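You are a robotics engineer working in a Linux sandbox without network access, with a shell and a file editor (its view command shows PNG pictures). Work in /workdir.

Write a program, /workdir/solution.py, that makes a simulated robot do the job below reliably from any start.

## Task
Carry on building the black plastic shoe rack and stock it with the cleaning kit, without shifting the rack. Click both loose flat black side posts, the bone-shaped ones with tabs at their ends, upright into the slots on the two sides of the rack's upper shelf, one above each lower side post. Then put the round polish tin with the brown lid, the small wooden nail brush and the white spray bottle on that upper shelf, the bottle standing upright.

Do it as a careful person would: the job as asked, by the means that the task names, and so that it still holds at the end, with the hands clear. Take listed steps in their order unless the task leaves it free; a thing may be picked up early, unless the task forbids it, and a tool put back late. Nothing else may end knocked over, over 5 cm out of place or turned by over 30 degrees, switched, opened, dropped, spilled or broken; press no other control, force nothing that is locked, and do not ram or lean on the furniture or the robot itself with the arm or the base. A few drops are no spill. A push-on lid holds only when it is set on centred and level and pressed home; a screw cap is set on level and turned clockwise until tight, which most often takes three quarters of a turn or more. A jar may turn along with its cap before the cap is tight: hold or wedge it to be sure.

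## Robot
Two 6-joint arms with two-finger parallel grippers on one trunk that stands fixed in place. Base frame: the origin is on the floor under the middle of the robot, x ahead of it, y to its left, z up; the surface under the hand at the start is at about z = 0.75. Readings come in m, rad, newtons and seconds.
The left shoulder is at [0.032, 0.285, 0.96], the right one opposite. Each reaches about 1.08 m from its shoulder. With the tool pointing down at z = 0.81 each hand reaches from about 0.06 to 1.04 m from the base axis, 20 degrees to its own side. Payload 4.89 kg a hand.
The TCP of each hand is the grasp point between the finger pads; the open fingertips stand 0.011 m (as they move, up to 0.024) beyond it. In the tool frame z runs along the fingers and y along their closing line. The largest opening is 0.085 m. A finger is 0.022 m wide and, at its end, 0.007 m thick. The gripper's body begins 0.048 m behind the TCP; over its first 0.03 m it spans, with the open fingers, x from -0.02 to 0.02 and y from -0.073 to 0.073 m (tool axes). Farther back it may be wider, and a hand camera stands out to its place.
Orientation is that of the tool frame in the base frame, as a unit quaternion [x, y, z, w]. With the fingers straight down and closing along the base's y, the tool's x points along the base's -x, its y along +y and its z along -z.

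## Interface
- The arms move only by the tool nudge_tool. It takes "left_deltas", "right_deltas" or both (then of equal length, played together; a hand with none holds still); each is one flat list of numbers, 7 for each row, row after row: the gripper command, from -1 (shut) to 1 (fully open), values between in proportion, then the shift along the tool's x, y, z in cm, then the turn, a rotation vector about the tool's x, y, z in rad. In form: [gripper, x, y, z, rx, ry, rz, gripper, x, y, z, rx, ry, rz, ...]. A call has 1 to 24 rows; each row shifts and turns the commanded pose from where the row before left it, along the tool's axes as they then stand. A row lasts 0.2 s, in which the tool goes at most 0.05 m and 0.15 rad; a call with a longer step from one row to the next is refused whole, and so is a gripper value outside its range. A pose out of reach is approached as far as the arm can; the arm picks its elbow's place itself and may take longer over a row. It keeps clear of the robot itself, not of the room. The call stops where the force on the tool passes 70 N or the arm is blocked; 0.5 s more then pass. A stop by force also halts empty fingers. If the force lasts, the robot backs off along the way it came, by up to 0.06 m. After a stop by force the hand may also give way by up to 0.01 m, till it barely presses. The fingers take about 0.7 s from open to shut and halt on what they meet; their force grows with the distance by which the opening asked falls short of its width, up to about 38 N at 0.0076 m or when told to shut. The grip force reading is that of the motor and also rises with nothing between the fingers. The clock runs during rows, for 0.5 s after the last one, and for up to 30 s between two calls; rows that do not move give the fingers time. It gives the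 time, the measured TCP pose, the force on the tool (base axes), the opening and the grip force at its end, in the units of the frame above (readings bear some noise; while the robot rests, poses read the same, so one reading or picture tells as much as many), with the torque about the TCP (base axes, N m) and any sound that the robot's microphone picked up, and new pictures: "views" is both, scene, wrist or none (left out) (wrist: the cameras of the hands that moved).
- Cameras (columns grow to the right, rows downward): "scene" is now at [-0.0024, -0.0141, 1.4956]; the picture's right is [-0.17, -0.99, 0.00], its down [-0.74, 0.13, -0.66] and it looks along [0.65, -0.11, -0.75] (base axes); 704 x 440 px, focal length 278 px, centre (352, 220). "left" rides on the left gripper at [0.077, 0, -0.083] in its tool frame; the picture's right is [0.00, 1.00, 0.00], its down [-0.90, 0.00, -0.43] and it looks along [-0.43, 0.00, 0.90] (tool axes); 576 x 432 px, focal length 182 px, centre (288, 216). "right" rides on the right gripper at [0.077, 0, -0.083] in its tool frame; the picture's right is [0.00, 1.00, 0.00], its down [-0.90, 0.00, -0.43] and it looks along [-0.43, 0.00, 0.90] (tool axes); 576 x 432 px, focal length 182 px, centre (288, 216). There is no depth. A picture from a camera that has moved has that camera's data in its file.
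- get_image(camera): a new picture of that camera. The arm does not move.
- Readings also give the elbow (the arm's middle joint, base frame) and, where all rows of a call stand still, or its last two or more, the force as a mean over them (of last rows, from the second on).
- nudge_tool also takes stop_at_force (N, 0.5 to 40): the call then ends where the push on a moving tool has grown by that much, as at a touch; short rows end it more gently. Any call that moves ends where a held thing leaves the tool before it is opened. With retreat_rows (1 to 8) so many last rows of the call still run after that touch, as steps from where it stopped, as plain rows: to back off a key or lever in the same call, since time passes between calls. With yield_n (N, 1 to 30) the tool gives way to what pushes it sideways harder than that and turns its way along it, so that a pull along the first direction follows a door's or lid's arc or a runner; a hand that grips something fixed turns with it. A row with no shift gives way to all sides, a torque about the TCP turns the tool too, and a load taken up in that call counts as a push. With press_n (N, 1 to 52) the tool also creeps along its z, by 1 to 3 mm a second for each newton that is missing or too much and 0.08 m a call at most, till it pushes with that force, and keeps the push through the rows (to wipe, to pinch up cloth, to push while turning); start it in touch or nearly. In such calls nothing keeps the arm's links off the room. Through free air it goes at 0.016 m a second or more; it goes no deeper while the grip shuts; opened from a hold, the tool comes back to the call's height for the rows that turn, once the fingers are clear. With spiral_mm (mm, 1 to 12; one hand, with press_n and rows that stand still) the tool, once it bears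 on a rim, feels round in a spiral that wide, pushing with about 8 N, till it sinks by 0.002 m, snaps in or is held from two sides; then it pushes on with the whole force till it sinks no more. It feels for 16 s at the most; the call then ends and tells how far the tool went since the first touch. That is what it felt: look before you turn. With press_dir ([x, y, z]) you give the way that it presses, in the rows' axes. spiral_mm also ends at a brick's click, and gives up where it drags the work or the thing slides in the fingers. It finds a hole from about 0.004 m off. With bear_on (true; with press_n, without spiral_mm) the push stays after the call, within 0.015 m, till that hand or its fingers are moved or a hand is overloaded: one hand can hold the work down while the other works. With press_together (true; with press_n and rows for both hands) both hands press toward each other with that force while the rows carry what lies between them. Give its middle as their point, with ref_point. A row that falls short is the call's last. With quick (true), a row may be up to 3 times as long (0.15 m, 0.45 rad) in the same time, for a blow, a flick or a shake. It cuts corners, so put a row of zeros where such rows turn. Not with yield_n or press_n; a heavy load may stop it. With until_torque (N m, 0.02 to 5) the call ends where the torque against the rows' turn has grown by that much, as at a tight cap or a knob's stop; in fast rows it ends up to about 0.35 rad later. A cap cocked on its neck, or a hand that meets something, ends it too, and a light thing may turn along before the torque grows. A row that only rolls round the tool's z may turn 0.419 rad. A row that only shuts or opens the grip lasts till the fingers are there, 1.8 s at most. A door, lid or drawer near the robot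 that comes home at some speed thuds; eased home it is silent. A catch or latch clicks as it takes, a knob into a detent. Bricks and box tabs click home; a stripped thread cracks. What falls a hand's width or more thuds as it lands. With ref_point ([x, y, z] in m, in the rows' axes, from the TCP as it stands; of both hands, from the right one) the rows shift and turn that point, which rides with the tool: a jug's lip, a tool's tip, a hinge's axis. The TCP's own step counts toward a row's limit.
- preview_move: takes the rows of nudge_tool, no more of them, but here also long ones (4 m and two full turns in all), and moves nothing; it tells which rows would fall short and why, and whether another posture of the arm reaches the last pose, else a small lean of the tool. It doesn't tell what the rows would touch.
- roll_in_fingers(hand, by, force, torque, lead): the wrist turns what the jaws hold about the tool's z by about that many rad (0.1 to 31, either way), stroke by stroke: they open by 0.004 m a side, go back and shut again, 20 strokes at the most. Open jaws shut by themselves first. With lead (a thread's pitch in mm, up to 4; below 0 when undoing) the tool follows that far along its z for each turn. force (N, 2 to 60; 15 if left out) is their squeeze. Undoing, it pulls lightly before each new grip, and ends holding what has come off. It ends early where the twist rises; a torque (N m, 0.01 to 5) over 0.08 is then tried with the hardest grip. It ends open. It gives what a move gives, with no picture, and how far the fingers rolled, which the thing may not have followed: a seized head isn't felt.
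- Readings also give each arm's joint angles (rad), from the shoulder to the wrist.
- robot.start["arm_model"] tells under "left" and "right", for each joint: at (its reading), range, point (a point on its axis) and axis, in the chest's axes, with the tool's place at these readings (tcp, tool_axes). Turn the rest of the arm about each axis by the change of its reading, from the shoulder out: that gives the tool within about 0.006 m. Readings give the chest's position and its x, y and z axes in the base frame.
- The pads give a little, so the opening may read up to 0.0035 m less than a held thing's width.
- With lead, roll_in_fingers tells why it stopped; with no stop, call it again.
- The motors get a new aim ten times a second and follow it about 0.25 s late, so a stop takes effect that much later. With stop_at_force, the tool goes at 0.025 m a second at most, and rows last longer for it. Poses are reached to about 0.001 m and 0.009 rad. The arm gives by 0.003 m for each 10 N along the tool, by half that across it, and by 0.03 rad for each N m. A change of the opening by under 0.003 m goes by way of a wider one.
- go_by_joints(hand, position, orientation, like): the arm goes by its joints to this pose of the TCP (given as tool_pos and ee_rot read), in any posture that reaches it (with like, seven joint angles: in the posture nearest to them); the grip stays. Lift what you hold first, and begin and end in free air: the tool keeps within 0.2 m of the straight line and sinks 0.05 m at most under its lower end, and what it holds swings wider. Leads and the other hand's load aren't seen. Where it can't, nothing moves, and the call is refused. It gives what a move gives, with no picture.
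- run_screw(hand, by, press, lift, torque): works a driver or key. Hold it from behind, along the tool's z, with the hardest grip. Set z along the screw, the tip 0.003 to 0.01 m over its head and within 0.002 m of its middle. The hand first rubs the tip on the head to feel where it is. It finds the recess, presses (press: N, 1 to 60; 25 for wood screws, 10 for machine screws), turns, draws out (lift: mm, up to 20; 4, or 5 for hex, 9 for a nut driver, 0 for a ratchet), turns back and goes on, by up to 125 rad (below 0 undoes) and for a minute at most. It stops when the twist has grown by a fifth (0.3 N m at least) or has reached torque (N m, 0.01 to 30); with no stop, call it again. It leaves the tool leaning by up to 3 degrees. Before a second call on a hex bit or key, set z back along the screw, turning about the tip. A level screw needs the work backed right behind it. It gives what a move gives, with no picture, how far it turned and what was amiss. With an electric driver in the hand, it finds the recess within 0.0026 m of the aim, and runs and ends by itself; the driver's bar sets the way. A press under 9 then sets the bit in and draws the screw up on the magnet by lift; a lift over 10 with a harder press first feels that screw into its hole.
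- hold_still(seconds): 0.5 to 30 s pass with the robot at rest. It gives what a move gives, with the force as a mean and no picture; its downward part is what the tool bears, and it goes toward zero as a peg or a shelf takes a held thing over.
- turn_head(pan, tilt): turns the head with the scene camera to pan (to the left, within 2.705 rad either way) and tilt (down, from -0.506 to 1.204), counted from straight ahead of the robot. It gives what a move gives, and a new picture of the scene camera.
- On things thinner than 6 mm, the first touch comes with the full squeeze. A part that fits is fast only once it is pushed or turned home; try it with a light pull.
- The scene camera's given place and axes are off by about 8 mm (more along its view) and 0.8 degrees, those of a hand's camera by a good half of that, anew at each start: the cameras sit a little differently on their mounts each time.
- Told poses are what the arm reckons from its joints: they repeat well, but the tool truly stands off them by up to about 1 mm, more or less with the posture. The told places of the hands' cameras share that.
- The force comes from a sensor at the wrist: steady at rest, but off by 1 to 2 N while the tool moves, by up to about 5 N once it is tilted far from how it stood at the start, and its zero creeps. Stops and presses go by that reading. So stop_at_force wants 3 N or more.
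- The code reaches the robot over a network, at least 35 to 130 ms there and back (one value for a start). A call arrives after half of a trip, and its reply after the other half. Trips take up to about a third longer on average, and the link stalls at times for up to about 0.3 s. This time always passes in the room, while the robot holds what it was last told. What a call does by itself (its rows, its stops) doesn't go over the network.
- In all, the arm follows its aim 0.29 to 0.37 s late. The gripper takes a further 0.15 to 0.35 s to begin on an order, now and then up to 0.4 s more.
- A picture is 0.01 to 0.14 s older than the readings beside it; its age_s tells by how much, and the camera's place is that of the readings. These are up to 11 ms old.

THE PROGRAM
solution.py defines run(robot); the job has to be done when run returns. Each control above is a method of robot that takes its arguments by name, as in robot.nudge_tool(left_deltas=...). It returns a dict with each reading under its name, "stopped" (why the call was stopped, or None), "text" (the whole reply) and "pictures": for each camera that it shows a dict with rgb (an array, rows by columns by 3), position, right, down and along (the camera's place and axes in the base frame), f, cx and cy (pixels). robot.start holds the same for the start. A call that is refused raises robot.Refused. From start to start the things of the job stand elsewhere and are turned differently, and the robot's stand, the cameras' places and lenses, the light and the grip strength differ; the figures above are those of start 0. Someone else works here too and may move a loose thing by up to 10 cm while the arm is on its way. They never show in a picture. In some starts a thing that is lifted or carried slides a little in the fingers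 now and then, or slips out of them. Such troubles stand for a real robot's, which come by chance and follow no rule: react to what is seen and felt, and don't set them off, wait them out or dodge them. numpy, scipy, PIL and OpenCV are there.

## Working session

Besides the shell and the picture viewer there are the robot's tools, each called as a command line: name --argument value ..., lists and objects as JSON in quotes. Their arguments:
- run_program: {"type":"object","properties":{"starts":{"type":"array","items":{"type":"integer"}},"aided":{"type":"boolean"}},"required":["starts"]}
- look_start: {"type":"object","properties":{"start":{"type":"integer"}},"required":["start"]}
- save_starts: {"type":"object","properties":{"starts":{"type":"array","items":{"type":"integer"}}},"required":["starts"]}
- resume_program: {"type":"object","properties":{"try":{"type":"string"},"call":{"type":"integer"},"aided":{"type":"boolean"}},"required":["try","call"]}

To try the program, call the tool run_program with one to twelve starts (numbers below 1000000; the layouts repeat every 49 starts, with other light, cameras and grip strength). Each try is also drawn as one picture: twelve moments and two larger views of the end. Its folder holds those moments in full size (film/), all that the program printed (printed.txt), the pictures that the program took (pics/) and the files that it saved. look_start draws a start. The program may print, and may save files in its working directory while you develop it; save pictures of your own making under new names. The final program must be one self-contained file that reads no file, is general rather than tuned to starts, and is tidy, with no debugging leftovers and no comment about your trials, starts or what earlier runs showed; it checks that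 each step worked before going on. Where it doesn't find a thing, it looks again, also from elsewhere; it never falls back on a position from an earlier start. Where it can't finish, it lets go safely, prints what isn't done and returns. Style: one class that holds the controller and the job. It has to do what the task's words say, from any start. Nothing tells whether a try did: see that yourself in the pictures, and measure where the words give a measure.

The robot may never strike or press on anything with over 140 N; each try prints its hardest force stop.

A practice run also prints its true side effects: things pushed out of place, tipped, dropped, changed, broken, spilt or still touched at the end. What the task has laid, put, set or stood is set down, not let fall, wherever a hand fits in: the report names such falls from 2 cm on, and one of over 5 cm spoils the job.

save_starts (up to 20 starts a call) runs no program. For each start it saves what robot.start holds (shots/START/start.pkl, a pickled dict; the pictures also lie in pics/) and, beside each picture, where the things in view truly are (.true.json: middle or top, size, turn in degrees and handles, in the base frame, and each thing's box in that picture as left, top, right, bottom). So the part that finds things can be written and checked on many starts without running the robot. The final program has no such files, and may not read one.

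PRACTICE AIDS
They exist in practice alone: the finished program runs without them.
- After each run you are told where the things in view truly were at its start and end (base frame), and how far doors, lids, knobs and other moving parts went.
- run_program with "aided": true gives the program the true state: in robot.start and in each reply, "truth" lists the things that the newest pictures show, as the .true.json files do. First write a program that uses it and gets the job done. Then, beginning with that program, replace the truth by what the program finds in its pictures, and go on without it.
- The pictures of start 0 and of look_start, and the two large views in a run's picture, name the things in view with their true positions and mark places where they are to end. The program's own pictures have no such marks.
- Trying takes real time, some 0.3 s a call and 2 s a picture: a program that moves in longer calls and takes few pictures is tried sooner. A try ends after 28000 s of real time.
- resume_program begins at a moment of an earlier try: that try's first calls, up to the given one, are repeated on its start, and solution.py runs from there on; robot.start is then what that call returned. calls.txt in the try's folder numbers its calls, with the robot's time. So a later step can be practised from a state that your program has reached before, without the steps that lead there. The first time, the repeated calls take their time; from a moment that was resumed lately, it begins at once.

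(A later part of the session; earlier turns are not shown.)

```bash
cd /workdir; cat dev/src/a_head.py dev/src/b_geom.py dev/src/c_shapes.py
```

```text
"""Clicks two side posts into a shoe rack's upper shelf and stocks it with the cleaning kit.

Poses are 4x4 matrices in the base frame, lengths are in metres.  Things are found coarsely
by colour and then measured by fitting the outline of a shape model to a close picture.
"""
import collections
import contextlib
import itertools

import cv2
import numpy as np
from scipy.spatial.transform import Rotation

HANDS = ("left", "right")
SIDE = {"left": 1, "right": -1}
POSTS = ("left post", "right post")
STEPS = (*POSTS, "tin", "brush", "bottle")
TRIES = 7
TABLE_Z = 0.75
SHELF_Z = TABLE_Z + 0.165
CLUTTER_Z = TABLE_Z + 0.15
FULL_OPENING = 0.085
APPROACH = 0.08
LIFT = 0.04

# Poses from which the left hand looks over the table, as (x, y, z, yaw, lean); the right hand's mirror
# them.  The first is where the hands wait.
VANTAGES = [(0.47, 0.4, 1.18, -40, 22), (0.62, 0.25, 1.15, -115, 10), (0.42, 0.12, 1.2, 0, 22),
            (0.74, 0.33, 1.12, -20, 5), (0.5, 0.3, 1.15, -80, -15)]


# ---------------------------------------------------------------- poses

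def pose(origin=(0, 0, 0), rotvec=(0, 0, 0)):
    result = np.eye(4)
    result[:3, :3] = Rotation.from_rotvec(rotvec).as_matrix()
    result[:3, 3] = origin
    return result


def shift(x=0.0, y=0.0, z=0.0):
    return pose((x, y, z))


def turn(x=0.0, y=0.0, z=0.0):
    """A turn by a rotation vector given in degrees."""
    return pose(rotvec=np.radians([x, y, z]))


def inverse(frame):
    return np.linalg.inv(frame)


def apply(frame, points):
    return np.asarray(points, float) @ frame[:3, :3].T + frame[:3, 3]


def rotvec(frame):
    return Rotation.from_matrix(frame[..., :3, :3]).as_rotvec()


def heading(frame):
    """The direction of a frame's x axis on the table, in degrees."""
    return np.degrees(np.arctan2(frame[1, 0], frame[0, 0]))


def distance(a, b):
    return np.linalg.norm(a[:3, 3] - b[:3, 3])


def angle(a, b):
    return np.degrees(np.linalg.norm(rotvec(inverse(a) @ b)))


def pointing(yaw=0.0, lean=0.0, roll=0.0):
    """Fingers down with the camera behind them, leaning forward and sideways, facing yaw."""
    return turn(z=yaw) @ turn(x=roll) @ turn(y=180 - lean)


def vantage(hand, x, y, z, yaw, lean):
    return shift(x, y * SIDE[hand], z) @ pointing(yaw * SIDE[hand], lean)


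def sweep(start, goal, vias=(), winding=0, span=(0.0, 1.0), step=0.025):
    """Poses from start to goal by way of some points.

    The turn is made over the given span of the way, with so many extra turns about the vertical.
    """
    corners = np.array([start[:3, 3], *vias, goal[:3, 3]])
    along = np.concatenate([[0], np.cumsum(np.linalg.norm(np.diff(corners, axis=0), axis=1) + 1e-9)])
    change = Rotation.from_matrix(goal[:3, :3] @ start[:3, :3].T)
    _, _, z, w = change.as_quat(canonical=True)
    twist = 2 * np.arctan2(z, w) + 2 * np.pi * winding
    swing = (Rotation.from_rotvec([0, 0, -twist]) * change).as_rotvec()
    fine = np.linspace(0, 1, 101)
    turned = np.clip((fine - span[0]) / (span[1] - span[0]), 0, 1)
    effort = np.concatenate([[0], np.cumsum(np.hypot(np.diff(fine) * along[-1], np.diff(turned) * (abs(twist) + np.linalg.norm(swing)) * 0.3))])
    done = np.interp(np.linspace(0, effort[-1], int(effort[-1] / step) + 2), effort, fine)
    turned = np.interp(done, fine, turned)[:, None]
    poses = np.tile(np.eye(4), (len(done), 1, 1))
    poses[:, :3, :3] = (Rotation.from_rotvec(turned * [0, 0, twist])
                        * Rotation.from_rotvec(turned * swing)).as_matrix() @ start[:3, :3]
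    poses[:, :3, 3] = np.column_stack([np.interp(done * along[-1], along, c) for c in corners.T])
    return poses


# ---------------------------------------------------------------- the arms

JOINT_RANGE = np.array([[-2.9, -1.6, 0.22, -1.05, 0.2, -2.98], [2.9, 1.9, 2.75, 4.65, 2.9, 2.98]])
CAMERA_MOUNT = shift(0.077, 0, -0.0831) @ turn(y=-25.475) @ turn(z=90)


def fingertip(opening):
    """How far the fingertips stand beyond the tool point."""
    return 0.0243 - 0.0133 * (opening / FULL_OPENING) ** 2.2


def hand_balls(opening):
    """Balls (x, y, z, radius) that enclose the hand, in the tool frame; the first four are the pads."""
    tip, half = fingertip(opening), opening / 2
    pairs = [(half + 0.003, tip - 0.009, 0.011), (half + 0.004, tip - 0.026, 0.012),
             (half + 0.013, tip - 0.048, 0.018), (0.03 + half * 0.55, -0.063, 0.023)]
    fingers = [(0, side * y, z, radius) for y, z, radius in pairs for side in (1, -1)]
    body = [(0, 0, z, 0.042) for z in (-0.088, -0.12, -0.16, -0.2, -0.24, -0.27)]
    return np.array(fingers + body + [(0.079, 0, -0.088, 0.027), (0.05, 0, -0.11, 0.022)])


def solve_arm(hand, poses):
    """Joint angles for some tool poses, and balls (x, y, z, radius) that enclose the arm there."""
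    mirror = np.array([1, -SIDE[hand], 1])
    base, up = np.array([0.06, -0.42, 0.96]), np.array([0, 0, 1.0])
    x_axis, z_axis, point = (poses[:, :3, i] * mirror for i in (0, 2, 3))
    wrist = point - 0.242 * z_axis - base
    pan = np.arctan2(wrist[:, 1], wrist[:, 0]) - np.arcsin(
        np.minimum(1, 0.134 / np.hypot(wrist[:, 0], wrist[:, 1])))
    out = np.column_stack([np.cos(pan), np.sin(pan), 0 * pan])
    across = np.cross(up, out)
    bend = np.arccos(np.clip(np.sum(z_axis * across, 1), -0.9999, 0.9999))
    link = np.cross(z_axis, across) / np.sin(bend)[:, None]
    hinge = wrist - 0.1 * link
    reach, height = np.sum(hinge * out, 1), hinge[:, 2]
    cosine = (reach ** 2 + height ** 2 - 0.425 ** 2 - 0.392 ** 2) / (2 * 0.425 * 0.392)
    elbow = np.arccos(np.clip(cosine, -1, 1)) - np.maximum(cosine - 1, 0)
    lift = np.arctan2(reach, height) - np.arctan2(0.392 * np.sin(elbow), 0.425 + 0.392 * np.cos(elbow))
    tip = (lift + elbow + np.arctan2(link[:, 2], np.sum(link * out, 1)) + 1.3) % (2 * np.pi) - 1.3
    roll = np.arctan2(np.sum(np.cross(x_axis, link) * z_axis, 1), -np.sum(link * x_axis, 1))
    knee = 0.425 * (np.sin(lift)[:, None] * out + np.cos(lift)[:, None] * up)
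    balls = [(wrist - d * link, 0.046) for d in (0.05, 0.1, 0.135)]
    balls += [(hinge - d * across, 0.047) for d in (0.045, 0.09, 0.135, 0.165)]
    balls += [(t * knee + (1 - t) * (hinge - 0.134 * across), 0.052) for t in np.arange(1, 7) / 7]
    balls += [(knee, 0.07)] + [(t * knee + 0.138 * across, 0.07) for t in (1, 0.8, 0.6, 0.4)]
    balls = [np.column_stack([(centre + base) * mirror, np.full(len(pan), r)]) for centre, r in balls]
    return np.column_stack([pan, lift, elbow, tip, bend, roll]), np.stack(balls, 1)


def place_balls(poses, balls):
    centres = np.einsum("nij,kj->nki", poses[:, :3, :3], balls[:, :3]) + poses[:, None, :3, 3]
    return np.concatenate([centres, np.broadcast_to(balls[:, 3:], centres.shape[:2] + (1,))], 2)


def gap_to_box(balls, frame, corners):
    """Distance from each ball's surface to a box given by its corners in its own frame."""
    local = apply(inverse(frame), balls[..., :3])
    beyond = np.maximum(corners[0] - local, local - corners[-1])
    return np.linalg.norm(np.maximum(beyond, 0), axis=-1) + np.minimum(beyond.max(-1), 0) - balls[..., 3]


def room_merit(gaps):
    """How good some gaps are: more room counts for less and less, too little rules a pose out."""
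    return np.where(gaps < 0.005, gaps - 1, -0.03 * np.exp(-np.maximum(gaps, 0) / 0.015))


# ---------------------------------------------------------------- shapes
# A shape is a list of convex parts, each given by its corners.  The numbers here are millimetres.

def block(xs, ys, zs):
    return np.array(list(itertools.product(xs, ys, zs))) / 1000


def rounded(half_x, half_y, radius, zs, middle=0.0, steps=5):
    """The corners of a rectangle with round corners at some heights."""
    return np.vstack([block((middle + x, middle - x), (y, -y), zs)
                      for a in np.linspace(0, np.pi / 2, steps)
                      for x, y in [(half_x - radius * (1 - np.cos(a)), half_y - radius * (1 - np.sin(a)))]])


def disc(radius, zs, middle=0.0, steps=7):
    return np.unique(rounded(radius, radius, radius, zs, middle, steps).round(6), axis=0)


def ball_grid(xs, ys, zs, radius):
    return np.column_stack([block(xs, ys, zs), np.full(len(xs) * len(ys) * len(zs), radius / 1000)])


# A post's origin lies in the plane of its tabs, with x toward the end that has two of them.
POST_WAIST = [(-65.4, 38.2), (-64, 38.4), (-60, 32.9), (-54, 27.2), (-47, 22.7), (-40, 19.9), (-30, 17.4),
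              (-10, 15.7), (15, 15.6), (40, 16.3), (48, 18.2), (54, 20.9), (60, 26.2), (63.5, 33.2), (65.4, 33.2)]
POST = ([np.vstack([block([x], (-half, half), (0.9, 4.0)) for x, half in pair])
         for pair in zip(POST_WAIST, POST_WAIST[1:])]
        + [block((-78.6, -64), (y - 5.7, y + 5.7), (-1.6, 1.6)) for y in (-30.9, 0, 30.9)]
        + [block((64, 79.6), (y - 5.65, y + 5.65), (-1.6, 1.6)) for y in (-15.45, 15.45)])
POST_SHOULDER, TAB_LENGTH = 0.0654, 0.0142

# The rack's origin is the middle of its upper shelf; the slots of one side have their own origin.
RACK = [rounded(130, 125, 31, zs, middle=-1) for zs in ((-1.6, -16.2), (-148.7, -163.3))]
SLOTS = [block((x - 6.3, x + 6.3), (-2.55, 2.55), [0]) for x in (-15.45, 15.45)]
SLOT_PLACE = {hand: shift(-0.0546, 0.1197 * SIDE[hand], -0.0005) for hand in HANDS}
# Two stations of a post on its way in, in its seated frame: clear of the rack, and with the slots in sight.
BESIDE_SLOTS, OVER_SLOTS = shift(x=-0.035, z=0.095), shift(x=-0.033, z=-0.009)

# The other things have their origin in the middle of their foot; the bottle's nozzle points along -x.
LID = [disc(37.5, (14, 22))]
BRUSH_BACK = [np.vstack([rounded(46.7, 17.2, 11, (16, 31.7), steps=4), rounded(44, 14.5, 11, [34.4], steps=4)])]
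LABEL = [block((-29.6, 29.6), [-25.3], (14, 105.4))]
BOTTLE = [np.vstack([rounded(39.8, 25, 9, (4, 121), steps=3), disc(20, [164.5], 7.6, 4)]),
          disc(16, (164.5, 220), 7.6, 4),
          np.vstack([block((-46, 40), (-12, 12), [220]), block((-46, 32), (-12, 12), [244])]),
          block((-57, -45), (-9, 9), (223, 240))]

# Edges of the open gripper as its camera sees them, in the tool frame; the other finger mirrors them.
FINGER_EDGES = np.array([
    [7.0, -52.3, 8.5, 6.6, -52.1, 15.0], [7.9, -50.8, 12.7, 4.0, -46.0, 17.7],
    [6.0, -43.7, 13.8, -8.0, -43.6, 13.7], [-13.0, -43.75, 9.6, -12.5, -43.55, -21.9],
    [3.8, -58.65, -18.3, 4.7, -57.9, -7.5], [2.05, -74.3, -29.9, 4.4, -65.7, -29.3],
    [10.85, -72.6, -61.25, 10.2, -76.15, -38.5], [7.83, -15.7, -46.55, 7.8, -8.8, -46.53],
    [7.85, -7.8, -46.7, 7.83, -1.3, -48.4]]).reshape(-1, 2, 3) / 1000

# For each kind: its shape, its hue (none if it is black), the height of its origin above what it rests
# on, the headings at which it is looked for, and by what shift and turns a first guess may be off.
Look = collections.namedtuple("Look", "shape hue rest headings doubt")
LOOKS = {
    "rack": Look(RACK, None, SHELF_Z - TABLE_Z, range(-24, 25, 8), (72, range(-16, 17, 4))),
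    "post": Look(POST, None, 0.0026, range(0, 360, 10), (8, (-4, 0, 4, 176, 180, 184))),
    "tin": Look(LID, 27, 0.0, [0], (8, [0])),
    "brush": Look(BRUSH_BACK, 54, 0.0, range(0, 180, 15), (8, (-5, 0, 5))),
    "bottle": Look(LABEL, -19, 0.0, range(0, 180, 30), (36, range(0, 360, 15))),
}

# How each kind is gripped: its width between the pads, the openings on the way to it and from it, the
# grip's place on it, the leans of the hand, and the turns of the hand that serve, each with its cost.
Grip = collections.namedtuple("Grip", "width opening release place leans turns")
GRIPS = {
    "post": Grip((0.028, 0.052), 0.066, 0.06, shift(x=0.015, z=0.0232), [18], {0: 0}),
    "tin": Grip((0.068, 0.082), 0.085, 0.085, shift(z=0.02), (0, 12, 24, 33, -20, -35, -48),
                dict.fromkeys(range(0, 360, 15), 0)),
    "brush": Grip((0.028, 0.042), 0.075, 0.055, shift(z=0.029), (0, 12, 24, 33, 42, -20, -35, -48),
                  {half + skew: abs(skew) / 1500 for half in (0, 180) for skew in (0, -12, 12, -24, 24, -35, 35)}),
    "bottle": Grip((0.019, 0.031), 0.07, 0.07, shift(z=0.237), (0, 20, 32, 44, -20, -32, -44), {0: 0, 180: 0}),
}

# Where each thing should go on the upper shelf, in the rack's frame.
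SPOTS = {"tin": (-0.075, -0.042), "brush": (-0.012, 0.03), "bottle": (0.05, -0.045)}

# Boxes that a standing thing fills, and balls that enclose it when it is carried.
BOXES = {
    "rack": [block((-131, 129), (-126, 126), (-165, 0))],
    "post": [block((-80, 80), (-39, 39), (-3, 5))],
    "tin": [block((-39, 39), (-27, 27), (0, 23)), block((-27, 27), (-39, 39), (0, 23))],
    "brush": [block((-48, 48), (-18, 18), (0, 34))],
    "bottle": [block((-40, 40), (-26, 26), (0, 170)), block((-58, 58), (-16, 16), (170, 246))],
}
BALLS = {
    "post": np.vstack([ball_grid((-70, 70), (-28, 0, 28), [0], 12), ball_grid((-40, 0, 40), [0], [0], 20)]),
    "tin": np.vstack([ball_grid((-19, 19), (-19, 19), [12], 14), ball_grid((-26, 26), [0], [12], 14),
                      ball_grid([0], (-26, 26), [12], 14)]),
    "brush": ball_grid((-31, -10, 10, 31), [0], [17], 20),
    "bottle": np.vstack([ball_grid((-15, 15), [0], (26, 65, 105, 140), 29), ball_grid((-42, 0, 42), [0], (190, 230), 18)]),
}


def kind(name):
    return name.split()[-1]


def second(pair):
    return pair[1]
```

```bash
cd /workdir; cat dev/src/d_vision.py
```

```text
# ---------------------------------------------------------------- pictures

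def make_view(picture, error=np.eye(4)):
    """A picture with its camera's pose, corrected by how the camera truly sits on its mount."""
    told = np.eye(4)
    told[:3] = np.column_stack([picture[k] for k in ("right", "down", "along", "position")])
    told = pose(told[:3, 3], rotvec(told))
    rgb = np.asarray(picture["rgb"], np.float32)
    some = rgb[::4, ::4].reshape(-1, 3)
    bright = some[np.argsort(some.sum(1))[int(0.8 * len(some)):int(0.95 * len(some))]]
    rgb = rgb * 220 / np.maximum(bright.mean(0), 1)
    return dict(rgb=rgb, grey=rgb.mean(2), camera=told @ error, tool=told @ inverse(CAMERA_MOUNT),
                focal=picture["f"], centre=np.array([picture["cx"], picture["cy"]]) - 0.5,
                hidden=np.zeros(rgb.shape[:2], np.uint8))


def tint(view, hue):
    """An image that is dark where the picture has a hue; for no hue, where it is dark."""
    if hue is None:
        return view["grey"]
    red, green, blue = np.moveaxis(view["rgb"], 2, 0)
    off = np.degrees(np.arctan2(green - blue, red - green)) - hue
    return 220 - 1.4 * np.hypot(green - blue, red - green) * np.exp(-(off / 20) ** 2)


def project(view, points):
    local = apply(inverse(view["camera"]), points)
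    return view["centre"] + view["focal"] * local[..., :2] / np.maximum(local[..., 2:], 0.005)


def rays(view, pixels):
    flat = (np.asarray(pixels, float) - view["centre"]) / view["focal"]
    ahead = np.concatenate([flat, np.ones_like(flat[..., :1])], -1) @ view["camera"][:3, :3].T
    return ahead / np.linalg.norm(ahead, axis=-1, keepdims=True)


def sample(image, pixels, outside=0):
    pixels = np.asarray(pixels, np.float32)
    return cv2.remap(image, pixels[..., 0], pixels[..., 1], cv2.INTER_LINEAR,
                     borderMode=cv2.BORDER_CONSTANT, borderValue=(outside,) * 3)


def in_sight(view, pixels):
    return sample(view["hidden"], np.atleast_3d(pixels).reshape(len(pixels), -1, 2), 255).reshape(pixels.shape[:-1]) < 128


def hide_balls(view, balls):
    """Marks the parts of the picture that some balls cover."""
    rows, columns = view["hidden"].shape
    centres = balls[:, :3] - view["camera"][:3, 3]
    tangents = np.sum(centres ** 2, 1) - balls[:, 3] ** 2
    ahead = rays(view, np.stack(np.meshgrid(np.arange(1.5, columns, 4), np.arange(1.5, rows, 4)), -1))
    covered = (ahead @ centres[tangents > 0].T > np.sqrt(tangents[tangents > 0])).any(2)
    view["hidden"] |= cv2.resize(np.uint8(255 * covered), (columns, rows), interpolation=cv2.INTER_NEAREST)


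def cover(view, frame, parts):
    """A mask of the pixels that a shape covers."""
    mask = np.zeros_like(view["hidden"])
    for part in parts:
        hull = cv2.convexHull(np.int32(16 * np.clip(project(view, apply(frame, part)), -5000, 5000)))
        cv2.fillConvexPoly(mask, hull, 255, cv2.LINE_8, 4)
    return mask


def edge_points(view, frame, edges, spacing=2.0):
    """Points along some edges of a model, with the picture direction that points out of it."""
    ends = project(view, apply(frame, edges))
    run = ends[:, 1] - ends[:, 0]
    length = np.linalg.norm(run, axis=1) + 1e-9
    counts = np.clip(np.round(length / spacing + 0.2), 0, 80).astype(int)
    which = np.repeat(np.arange(len(edges)), counts)
    share = ((np.arange(len(which)) - np.repeat(np.cumsum(counts) - counts, counts) + 0.5) / counts[which])[:, None]
    points = edges[which, 0] * (1 - share) + edges[which, 1] * share
    return points, (run[:, ::-1] * [1, -1] / length[:, None])[which]


def outline(view, frame, shape):
    """Points on the silhouette of a shape, or on an array of edges, and their outward directions."""
    if not isinstance(shape, list):
        return edge_points(view, frame, shape)
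    edges, hulls = [], []
    for part in shape:
        pixels = project(view, apply(frame, part))
        order = cv2.convexHull(pixels.astype(np.float32), clockwise=False, returnPoints=False)[:, 0]
        edges.append(np.stack([part[order], part[np.roll(order, -1)]], 1))
        hulls.append(pixels[order])
    points, normals = edge_points(view, frame, np.concatenate(edges))
    probes = project(view, apply(frame, points)) + 0.6 * normals
    free = np.ones(len(points), bool)
    for hull in hulls:
        outward = (np.roll(hull, -1, 0) - hull)[:, ::-1] * [1, -1]
        free &= (probes @ outward.T - np.sum(hull * outward, 1) > 0).any(1)
    return points[free], normals[free]


def rise_across(image, pixels, normals, signed, gap):
    """How much brighter an image is just outside some points than just inside."""
    rise = sample(image, pixels + gap * normals) - sample(image, pixels - gap * normals)
    return (rise if signed else np.abs(rise)).reshape(*pixels.shape[:-1], -1).mean(-1)


def scan(view, image, shape, frame, moves, signed=True, gap=1.5, strong=40):
    """Tries a shape at many poses near a frame; returns the one with the most edge along its outline."""
    points, normals = outline(view, frame, shape)
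    if len(points) < 8:
        return frame, 0.0
    points, normals = points[::len(points) // 120 + 1], normals[::len(points) // 120 + 1]
    frames = frame @ moves
    pixels = project(view, np.einsum("nij,kj->nki", frames[:, :3, :3], points) + frames[:, None, :3, 3])
    rise = np.tanh(rise_across(image, pixels, normals, signed, gap) / strong)
    scores = np.mean(rise * in_sight(view, pixels), 1)
    return frames[scores.argmax()], float(scores.max())


def move_grid(xs=(0,), ys=(0,), zs=(0,)):
    moves = np.tile(np.eye(4), (len(xs) * len(ys) * len(zs), 1, 1))
    moves[:, :3, 3] = block(xs, ys, zs)
    return moves


def find_edges(image, pixels, normals, reach, signed):
    """For each point the offset of the best edge along its normal, and that edge's strength."""
    steps = np.arange(-reach, reach + 0.1, 0.5)
    normals = normals[:, None]
    line = pixels[:, None] + steps[:, None] * normals
    rise = sum(rise_across(image, line + k * normals[..., ::-1] * [1, -1], normals, signed, 0.5)
               for k in (-0.7, 0, 0.7)) / 3
    peaks = (rise[:, 1:-1] >= rise[:, :-2]) & (rise[:, 1:-1] > rise[:, 2:])
    liking = peaks * np.sqrt(np.maximum(rise[:, 1:-1], 0)) * np.exp(-0.5 * (steps[1:-1] / reach) ** 2)
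    at, rows = liking.argmax(1) + 1, np.arange(len(pixels))
    before, peak, after = (rise[rows, at + k] for k in (-1, 0, 1))
    offsets = steps[at] + 0.25 * (after - before) / np.maximum(2 * peak - before - after, 1e-3)
    return np.clip(offsets, -reach, reach), np.where(liking.max(1) > 0, peak, 0)


def fit(view, image, shape, frame, slack, reaches=(5, 3, 2, 2), signed=True, faint=5.0):
    """Moves a shape till its outline lies on the edges of an image.

    slack tells how far the pose may be off along and about the shape's own axes (mm, degrees).
    If signed, the thing is darker than its ground.  Returns the pose, the share of the outline
    in sight that was found, and the share that is in sight.
    """
    scale = np.concatenate([np.divide(slack[:3], 1000), np.radians(slack[3:]), [0.3]])
    origin, amounts = frame, np.zeros(7)

    def moved(values):
        return origin @ pose(values[:3] * scale[:3], values[3:6] * scale[3:6])

    def misfit(values):
        return np.sum(project(view, apply(moved(values), points)) * normals, 1) + values[6] * scale[6] - targets

    for reach in reaches:
        points, normals = outline(view, frame, shape)
        pixels = project(view, apply(frame, points))
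        seen = in_sight(view, pixels) if len(points) else []
        if np.sum(seen) < 8:
            return origin, 0.0, 0.0
        points, normals, pixels = points[seen], normals[seen], pixels[seen]
        offsets, strength = find_edges(image, pixels, normals, reach, signed)
        found = np.clip(strength / faint - 0.5, 0, 1)
        targets = np.sum(pixels * normals, 1) + offsets
        for spread in (reach, reach / 2, reach / 4):
            errors = misfit(amounts)
            slopes = np.column_stack([(misfit(amounts + 0.01 * e) - errors) / 0.01 for e in np.eye(7)])
            weights = found / (1 + (errors / spread) ** 2) ** 2 / max(spread, 0.5) ** 2
            amounts = amounts - np.linalg.solve((slopes.T * weights) @ slopes + np.eye(7),
                                                (slopes.T * weights) @ errors + amounts)
        frame = moved(amounts)
    return frame, float(np.mean(found * (np.abs(misfit(amounts)) < 1.0))), float(np.mean(seen))


def mount_error(view):
    """How a hand's camera truly sits, from where it sees the open fingers; and how well they match."""
    edges = np.concatenate([FINGER_EDGES, (FINGER_EDGES * [1, -1, 1])[:, ::-1]])
    edges = apply(inverse(CAMERA_MOUNT), edges)
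    across = np.arange(-10, 10.1, 1)
    frame, _ = scan(view, view["grey"], edges, view["camera"], move_grid(across, across, np.arange(-18, 19, 1.5)), gap=3)
    frame, found, _ = fit(view, view["grey"], edges, frame, (3, 3, 3, 0.8, 0.8, 0.8), (6, 4, 3, 2, 2), faint=8)
    return inverse(frame) @ view["camera"], found


def spot(view, image, look, level, centre, reach):
    """Poses at which a thing's plan stands out in a map of the picture, the likeliest first."""
    corners = np.vstack(look.shape)
    size = np.hypot(corners[:, 0], corners[:, 1]).max()
    cell = max(0.003, size / 24)
    steps = np.arange(-reach - size, reach + size, cell)
    places = np.stack(np.meshgrid(centre[0] + steps, centre[1] + steps), -1)
    pixels = project(view, np.dstack([places, np.full(places.shape[:2], level + look.rest + look.shape[0][:, 2].mean())]))
    depth = np.clip(220 - sample(image, pixels), 0, 130) * in_sight(view, pixels)
    half = int(size / cell) + 5
    scores = []
    for yaw in look.headings:
        plan = np.zeros((2 * half + 1,) * 2, np.float32)
        for part in look.shape:
            hull = cv2.convexHull(np.int32(16 * (apply(turn(z=yaw), part)[:, :2] / cell + half)))
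            cv2.fillConvexPoly(plan, hull, 1, cv2.LINE_8, 4)
        if look.shape is LABEL:
            plan = cv2.dilate(plan, np.ones((7, 7)))
        window = cv2.dilate(plan, cv2.getStructuringElement(cv2.MORPH_ELLIPSE, (9, 9)))
        plan = window * (plan - plan.sum() / window.sum())
        mean, square = (cv2.filter2D(depth ** power, -1, window / window.sum()) for power in (1, 2))
        scores.append(cv2.filter2D(depth, -1, plan) / np.sqrt(np.sum(plan ** 2) * window.sum())
                      / np.sqrt(np.maximum(square - mean ** 2, 0) + 10 ** 2))
    best = np.max(scores, 0)
    peaks = np.argwhere((best == cv2.dilate(best, np.ones((half, half)))) & (best > 0.2))
    return [shift(*places[i, j], level + look.rest) @ turn(z=look.headings[np.argmax([s[i, j] for s in scores])])
            for i, j in sorted(peaks, key=lambda at: -best[tuple(at)])[:4]]


def settle(view, image, look, guess):
    """Fits a thing that rests on a level surface near a guess; returns what fit returns."""
    guesses = [guess @ turn(z=yaw) for yaw in look.doubt[1]]
    if look.shape is LABEL:
        face = shift(y=LABEL[0][0, 1])
        guesses = [guess @ face @ turn(z=yaw) @ inverse(face) for yaw in look.doubt[1]]
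        guesses = [g for g in guesses if apply(inverse(g), view["camera"][:3, 3])[1] < -0.06] or guesses
    moves = move_grid(*[np.linspace(-look.doubt[0], look.doubt[0], 25)] * 2)
    guess, _ = max((scan(view, image, look.shape, g, moves) for g in guesses), key=second)
    return fit(view, image, look.shape, guess, (8, 8, 0, 0, 0, 8), (4, 3, 2, 2))


def find(view, what, level, centre, reach):
    """The things of a kind that rest on a level around a point, each with how well it is seen."""
    look = LOOKS[what]
    image = tint(view, look.hue)
    results = []
    for guess in spot(view, image, look, level, centre, reach):
        frame, found, seen = settle(view, image, look, guess)
        inside = (cover(view, frame, look.shape) > 0) & (view["hidden"] == 0)
        if found > 0.72 and seen > 0.5 and inside.sum() > 40 and np.mean(image[inside] < 208) > 0.6:
            results.append((frame, found ** 3 * seen * inside.sum() ** 0.25))
    return sorted(results, key=second, reverse=True)


def map_table(views):
    """The near right and the far left corner of the white table top, and places on it that are clear."""
    steps = np.arange(-1.0, 1.4, 0.01)
    places = np.stack([*np.meshgrid(steps, steps, indexing="ij"), np.full((len(steps),) * 2, TABLE_Z)], -1)
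    white = np.zeros(places.shape[:2], np.uint8)
    for view in views:
        pixels = project(view, places)
        rgb = sample(view["rgb"], pixels)
        white |= in_sight(view, pixels) & (rgb.min(2) > 160) & (np.ptp(rgb, axis=2) < 25)
    _, labels, stats, _ = cv2.connectedComponentsWithStats(cv2.morphologyEx(white, cv2.MORPH_OPEN, np.ones((5, 5))))
    top = labels == 1 + np.argmax([*stats[1:, cv2.CC_STAT_AREA], 0])
    along_x = top.sum(1) >= 0.35 * top.sum(1).max()
    along_y = top[along_x].sum(0) >= 0.3 * top[along_x].sum(0).max()
    clear = cv2.erode(np.uint8(top & along_x[:, None] & along_y), np.ones((19, 19)))[::4, ::4] > 0
    return np.column_stack([steps[along_x][[0, -1]], steps[along_y][[0, -1]]]), places[::4, ::4, :2][clear]


def refit_bottle(view, frame, wide):
    """Fits the standing bottle's silhouette near a pose, with the nozzle either way; returns what fit returns."""
    moves = move_grid(*[np.linspace(-wide, wide, 31)] * 2)
    results = []
    for flip in (0, 180):
        guess, _ = max((scan(view, view["rgb"], BOTTLE, frame @ turn(z=flip + yaw), moves, signed=False, strong=12)
                        for yaw in range(-15, 16, 5)), key=second)
        results.append(fit(view, view["rgb"], BOTTLE, guess, (5, 5, 0, 0, 0, 5), signed=False, faint=3))
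    return max(results, key=second)
```

```bash
cd /workdir; cat dev/src/e_class_motion.py
```

```text
class ShoeRackJob:
    """The controller and the job.  A step that goes wrong raises RuntimeError and is tried again."""

    def __init__(self, robot):
        self.robot = robot
        self.state = robot.start
        self.random = np.random.default_rng(0)
        self.grip = dict.fromkeys(HANDS, 1.0)
        self.mounts = dict.fromkeys(HANDS, (np.eye(4), 0.0))
        self.table = self.free = None
        self.things = {}
        self.held = {}
        self.done = []

    # ------------------------------------------------------------ readings and plain moves

    def tool(self, hand):
        return pose(self.state[hand + "_tool_pos"], Rotation.from_quat(self.state[hand + "_ee_rot"]).as_rotvec())

    def opening(self, hand):
        return self.state[hand + "_opening"]

    def nudge(self, hand, rows, **options):
        """Plays rows of (shift in cm, turn in rad); returns why they were stopped, if they were."""
        for first in range(0, len(rows), 24):
            deltas = [float(v) for row in rows[first:first + 24] for v in (self.grip[hand], *row)]
            self.state = self.robot.nudge_tool(**{hand + "_deltas": deltas}, **options)
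            if self.state["stopped"]:
                return self.state["stopped"]
        return None

    def follow(self, hand, poses, rest=2, **options):
        steps = inverse(poses[:-1]) @ poses[1:]
        rows = np.column_stack([100 * steps[:, :3, 3], rotvec(steps)])
        return self.nudge(hand, np.vstack([rows, np.zeros((rest, 6))]), **options)

    def set_grip(self, hand, opening):
        self.grip[hand] = float(np.clip(2 * opening / FULL_OPENING - 1, -1, 1))
        self.nudge(hand, np.zeros((1, 6)))

    def move(self, hand, goal, step=0.02, path=None):
        """Moves through free air, by default in a straight line, and checks that the hand got there."""
        stopped = self.follow(hand, sweep(self.tool(hand), goal, step=step, **(path or {})))
        if stopped or distance(self.tool(hand), goal) > 0.006 or angle(self.tool(hand), goal) > 3:
            raise RuntimeError(f"the {hand} hand did not get through: {stopped}")

    def feel(self, hand, goal, force=4.0, step=0.005):
        """Moves in a straight line till it touches something; tells whether it did."""
        return bool(self.follow(hand, sweep(self.tool(hand), goal, step=step), rest=0, stop_at_force=force))

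    # ------------------------------------------------------------ planning

    def surroundings(self):
        """Boxes to keep out of: the robot's platform, what lies behind the table and what beside it."""
        boxes = [((-0.3, -0.6, 0.0), (0.17, 0.6, 0.83))]
        if self.table is not None:
            (near, right), (far, left) = self.table
            boxes += [((far + 0.03, -2, 0), (2, 2, 2)), ((near, left + 0.03, 0), (2, 2, CLUTTER_Z)),
                      ((near, -2, 0), (2, right - 0.03, CLUTTER_Z))]
        return np.array(boxes)

    def clearance(self, hand, poses, opening, load=None, ignore=(), landing=False):
        """For each pose the least gap of arm, hand and load to anything, or to a joint's limit.

        load is (name, pose in the tool frame).  When landing, pads and load may touch what is below.
        """
        joints, arm = solve_arm(hand, poses)
        own = hand_balls(opening)
        low = np.arange(len(own)) < 4
        if load:
            balls = BALLS[kind(load[0])]
            own = np.vstack([own, np.column_stack([apply(load[1], balls[:, :3]), balls[:, 3]])])
            low = np.concatenate([low, np.ones(len(balls), bool)])
            ignore = (*ignore, load[0])
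        balls = np.concatenate([place_balls(poses, own), arm], 1)
        high = balls[:, ~np.concatenate([low & landing, np.zeros(arm.shape[1], bool)])]
        gaps = [high[..., 2] - high[..., 3] - TABLE_Z, arm[..., 2] - arm[..., 3] - (CLUTTER_Z - 0.03),
                0.15 * (joints - JOINT_RANGE[0]) + 0.008, 0.15 * (JOINT_RANGE[1] - joints) + 0.008]
        gaps += [gap_to_box(balls[:, :-4], np.eye(4), box) for box in self.surroundings()]
        for name, frame in self.things.items():
            if name not in ignore:
                on_top = name == "rack" and poses[:, 2, 3].min() > SHELF_Z
                gaps += [gap_to_box(high if on_top else balls, frame, box) for box in BOXES[kind(name)]]
        others = self.limb(HANDS[hand == "left"])[4::2]
        apart = np.linalg.norm(balls[:, ::2, None, :3] - others[:, :3], axis=-1)
        gaps.append((apart - balls[:, ::2, 3:] - others[:, 3]).min(2) - 0.04)
        return np.concatenate(gaps, 1).min(1)

    def limb(self, hand):
        """Balls that enclose a hand and its arm as they stand."""
        there = self.tool(hand)[None]
        return np.vstack([place_balls(there, hand_balls(self.opening(hand)))[0], solve_arm(hand, there)[1][0]])

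    def route(self, hand, start, goal, opening, load=None):
        """Searches for a short path with room around it; returns arguments for sweep, or None."""
        ends = self.clearance(hand, np.array([start, goal]), opening, load)
        least = min(0.012, ends.min() - 0.003)

        def cost(path):
            poses = sweep(start, goal, step=0.02, **path)
            gaps = self.clearance(hand, poses, opening, load)
            jumps = np.abs(np.diff(solve_arm(hand, poses)[0], axis=0)).max()
            fault = np.maximum(least - gaps, 0).sum() + max(jumps - 0.4, 0)
            return (0.02 * len(poses) + 60 * np.sum(np.maximum(0.045 - gaps, 0) ** 2)
                    + (10 + 10 * fault if fault else 0))

        a, b = start[:3, 3], goal[:3, 3]
        paths = [dict(winding=winding, span=span,
                      vias=np.array([[*(a + (b - a) * t)[:2], max(height, (a + (b - a) * t)[2])] for t in (0.1, 0.9)]))
                 for winding in (0, -1, 1) for span in ((0.0, 1.0), (0.25, 0.75)) for height in (0, 1.0, 1.1, 1.2)]
        costs = [cost(path) for path in paths]
        for attempt in range(400):
            best = int(np.argmin(costs))
            if attempt >= 60 and costs[best] < 10:
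                break
            parent = paths[best] if attempt % 2 else paths[self.random.integers(24)]
            span = np.clip(np.add(parent["span"], self.random.normal(0, 0.15, 2)), (0, 0.55), (0.45, 1))
            spread = self.random.choice([0.02, 0.05, 0.12])
            paths.append(dict(parent, span=span, vias=parent["vias"] + self.random.normal(0, spread, (2, 3))))
            costs.append(cost(paths[-1]))
        return paths[int(np.argmin(costs))] if min(costs) < 10 else None

    def travel(self, hand, goal):
        """Takes the hand and what it holds to a pose, around whatever stands in the way."""
        if distance(self.tool(hand), goal) < 0.003 and angle(self.tool(hand), goal) < 1:
            return
        load = self.held.get(hand)
        path = self.route(hand, self.tool(hand), goal, self.opening(hand), load)
        if path is None:
            raise RuntimeError(f"there is no free path for the {hand} hand")
        self.move(hand, goal, step=0.025 if load else 0.04, path=path)

    def park(self, hand):
        self.travel(hand, vantage(hand, *VANTAGES[0]))

    def pick_room(self, hand, name, grasps):
        """The room that each of some grasps of a thing leaves, on the way in and while lifting."""
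        stages = [grasps, grasps @ shift(z=-APPROACH / 2), grasps @ shift(z=-APPROACH), shift(z=LIFT) @ grasps]
        opening = GRIPS[kind(name)].opening
        gaps = [self.clearance(hand, poses, opening, ignore=[name], landing=True) for poses in stages]
        return np.min(gaps, 0)

    def seat(self, name):
        """The pose of a post once it is clicked into the slots on its side."""
        side = name.split()[0]
        return self.things["rack"] @ SLOT_PLACE[side] @ shift(z=POST_SHOULDER) @ turn(z=90 * SIDE[side]) @ turn(y=90)

    def places(self, name, aside=False):
        """The poses in which a thing may be left, and how much each is disliked."""
        turns = np.array([turn(z=yaw) for yaw in range(0, 360, 15)])
        rack = self.things["rack"]
        if aside:
            others = np.array([frame[:2, 3] for other, frame in self.things.items() if other != name])
            spare = np.linalg.norm(self.free[:, None] - others, axis=2).min(1)
            costs = 0.03 * np.linalg.norm(self.free - self.things[name][:2, 3], axis=1) - 0.3 * np.minimum(spare - 0.25, 0)
            best = np.argsort(costs)[:20]
            frames = np.array([shift(*place, TABLE_Z + LOOKS[kind(name)].rest) for place in self.free[best]])
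            return (frames[:, None] @ turns).reshape(-1, 4, 4), np.repeat(costs[best], len(turns))
        if kind(name) == "post":
            return self.seat(name)[None], np.zeros(1)
        moves = move_grid(*[(0, -15, 15, -35, 35, -65, 65)] * 2)
        frames = (shift(*SPOTS[name]) @ moves[:, None] @ turns).reshape(-1, 4, 4)
        corners = np.einsum("nij,kj->nki", frames[:, :2, :3], BOXES[name][0]) + frames[:, None, :2, 3]
        frames = frames[(np.abs(corners) < (0.12, 0.113)).all((1, 2))]
        return rack @ frames, 0.3 * np.linalg.norm(frames[:, :2, 3] - SPOTS[name], axis=1)

    def choose_place(self, hand, name, hold, aside=False):
        """The best pose in which to leave a thing that has a given pose in the hand, and its merit."""
        frames, costs = self.places(name, aside)
        tools, grip = frames @ inverse(hold), GRIPS[kind(name)]
        if kind(name) == "post" and not aside:
            carried = [frames @ stage @ inverse(hold) for stage in (np.eye(4), OVER_SLOTS, BESIDE_SLOTS)]
        else:
            carried = [tools, shift(z=LIFT) @ tools]
        gaps = [self.clearance(hand, poses, grip.width[1], (name, hold), landing=True) for poses in carried]
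        gaps += [self.clearance(hand, tools @ shift(z=-back), grip.release, ignore=[name], landing=True)
                 for back in (0, APPROACH)]
        merits = room_merit(np.min(gaps, 0)) - costs
        return frames[merits.argmax()], merits.max()

    def choose_grasp(self, name, aside=False):
        """The hand and the grasp, in the thing's frame, that leave most room; and its pose once gripped."""
        grip, options = GRIPS[kind(name)], []
        for hand, lean in itertools.product([name.split()[0]] if kind(name) == "post" else HANDS, grip.leans):
            square = grip.place @ pointing(0, lean)
            grasps = np.array([turn(z=yaw) @ square for yaw in grip.turns])
            merits = room_merit(self.pick_room(hand, name, self.things[name] @ grasps)) - list(grip.turns.values())
            merit = merits.max() - abs(lean) / 8000
            if merit > -0.5:
                merit += self.choose_place(hand, name, inverse(square), aside)[1]
            options.append(((hand, grasps[merits.argmax()], inverse(square)), merit))
        choice, merit = max(options, key=second)
        return choice if merit > -0.5 else None
```

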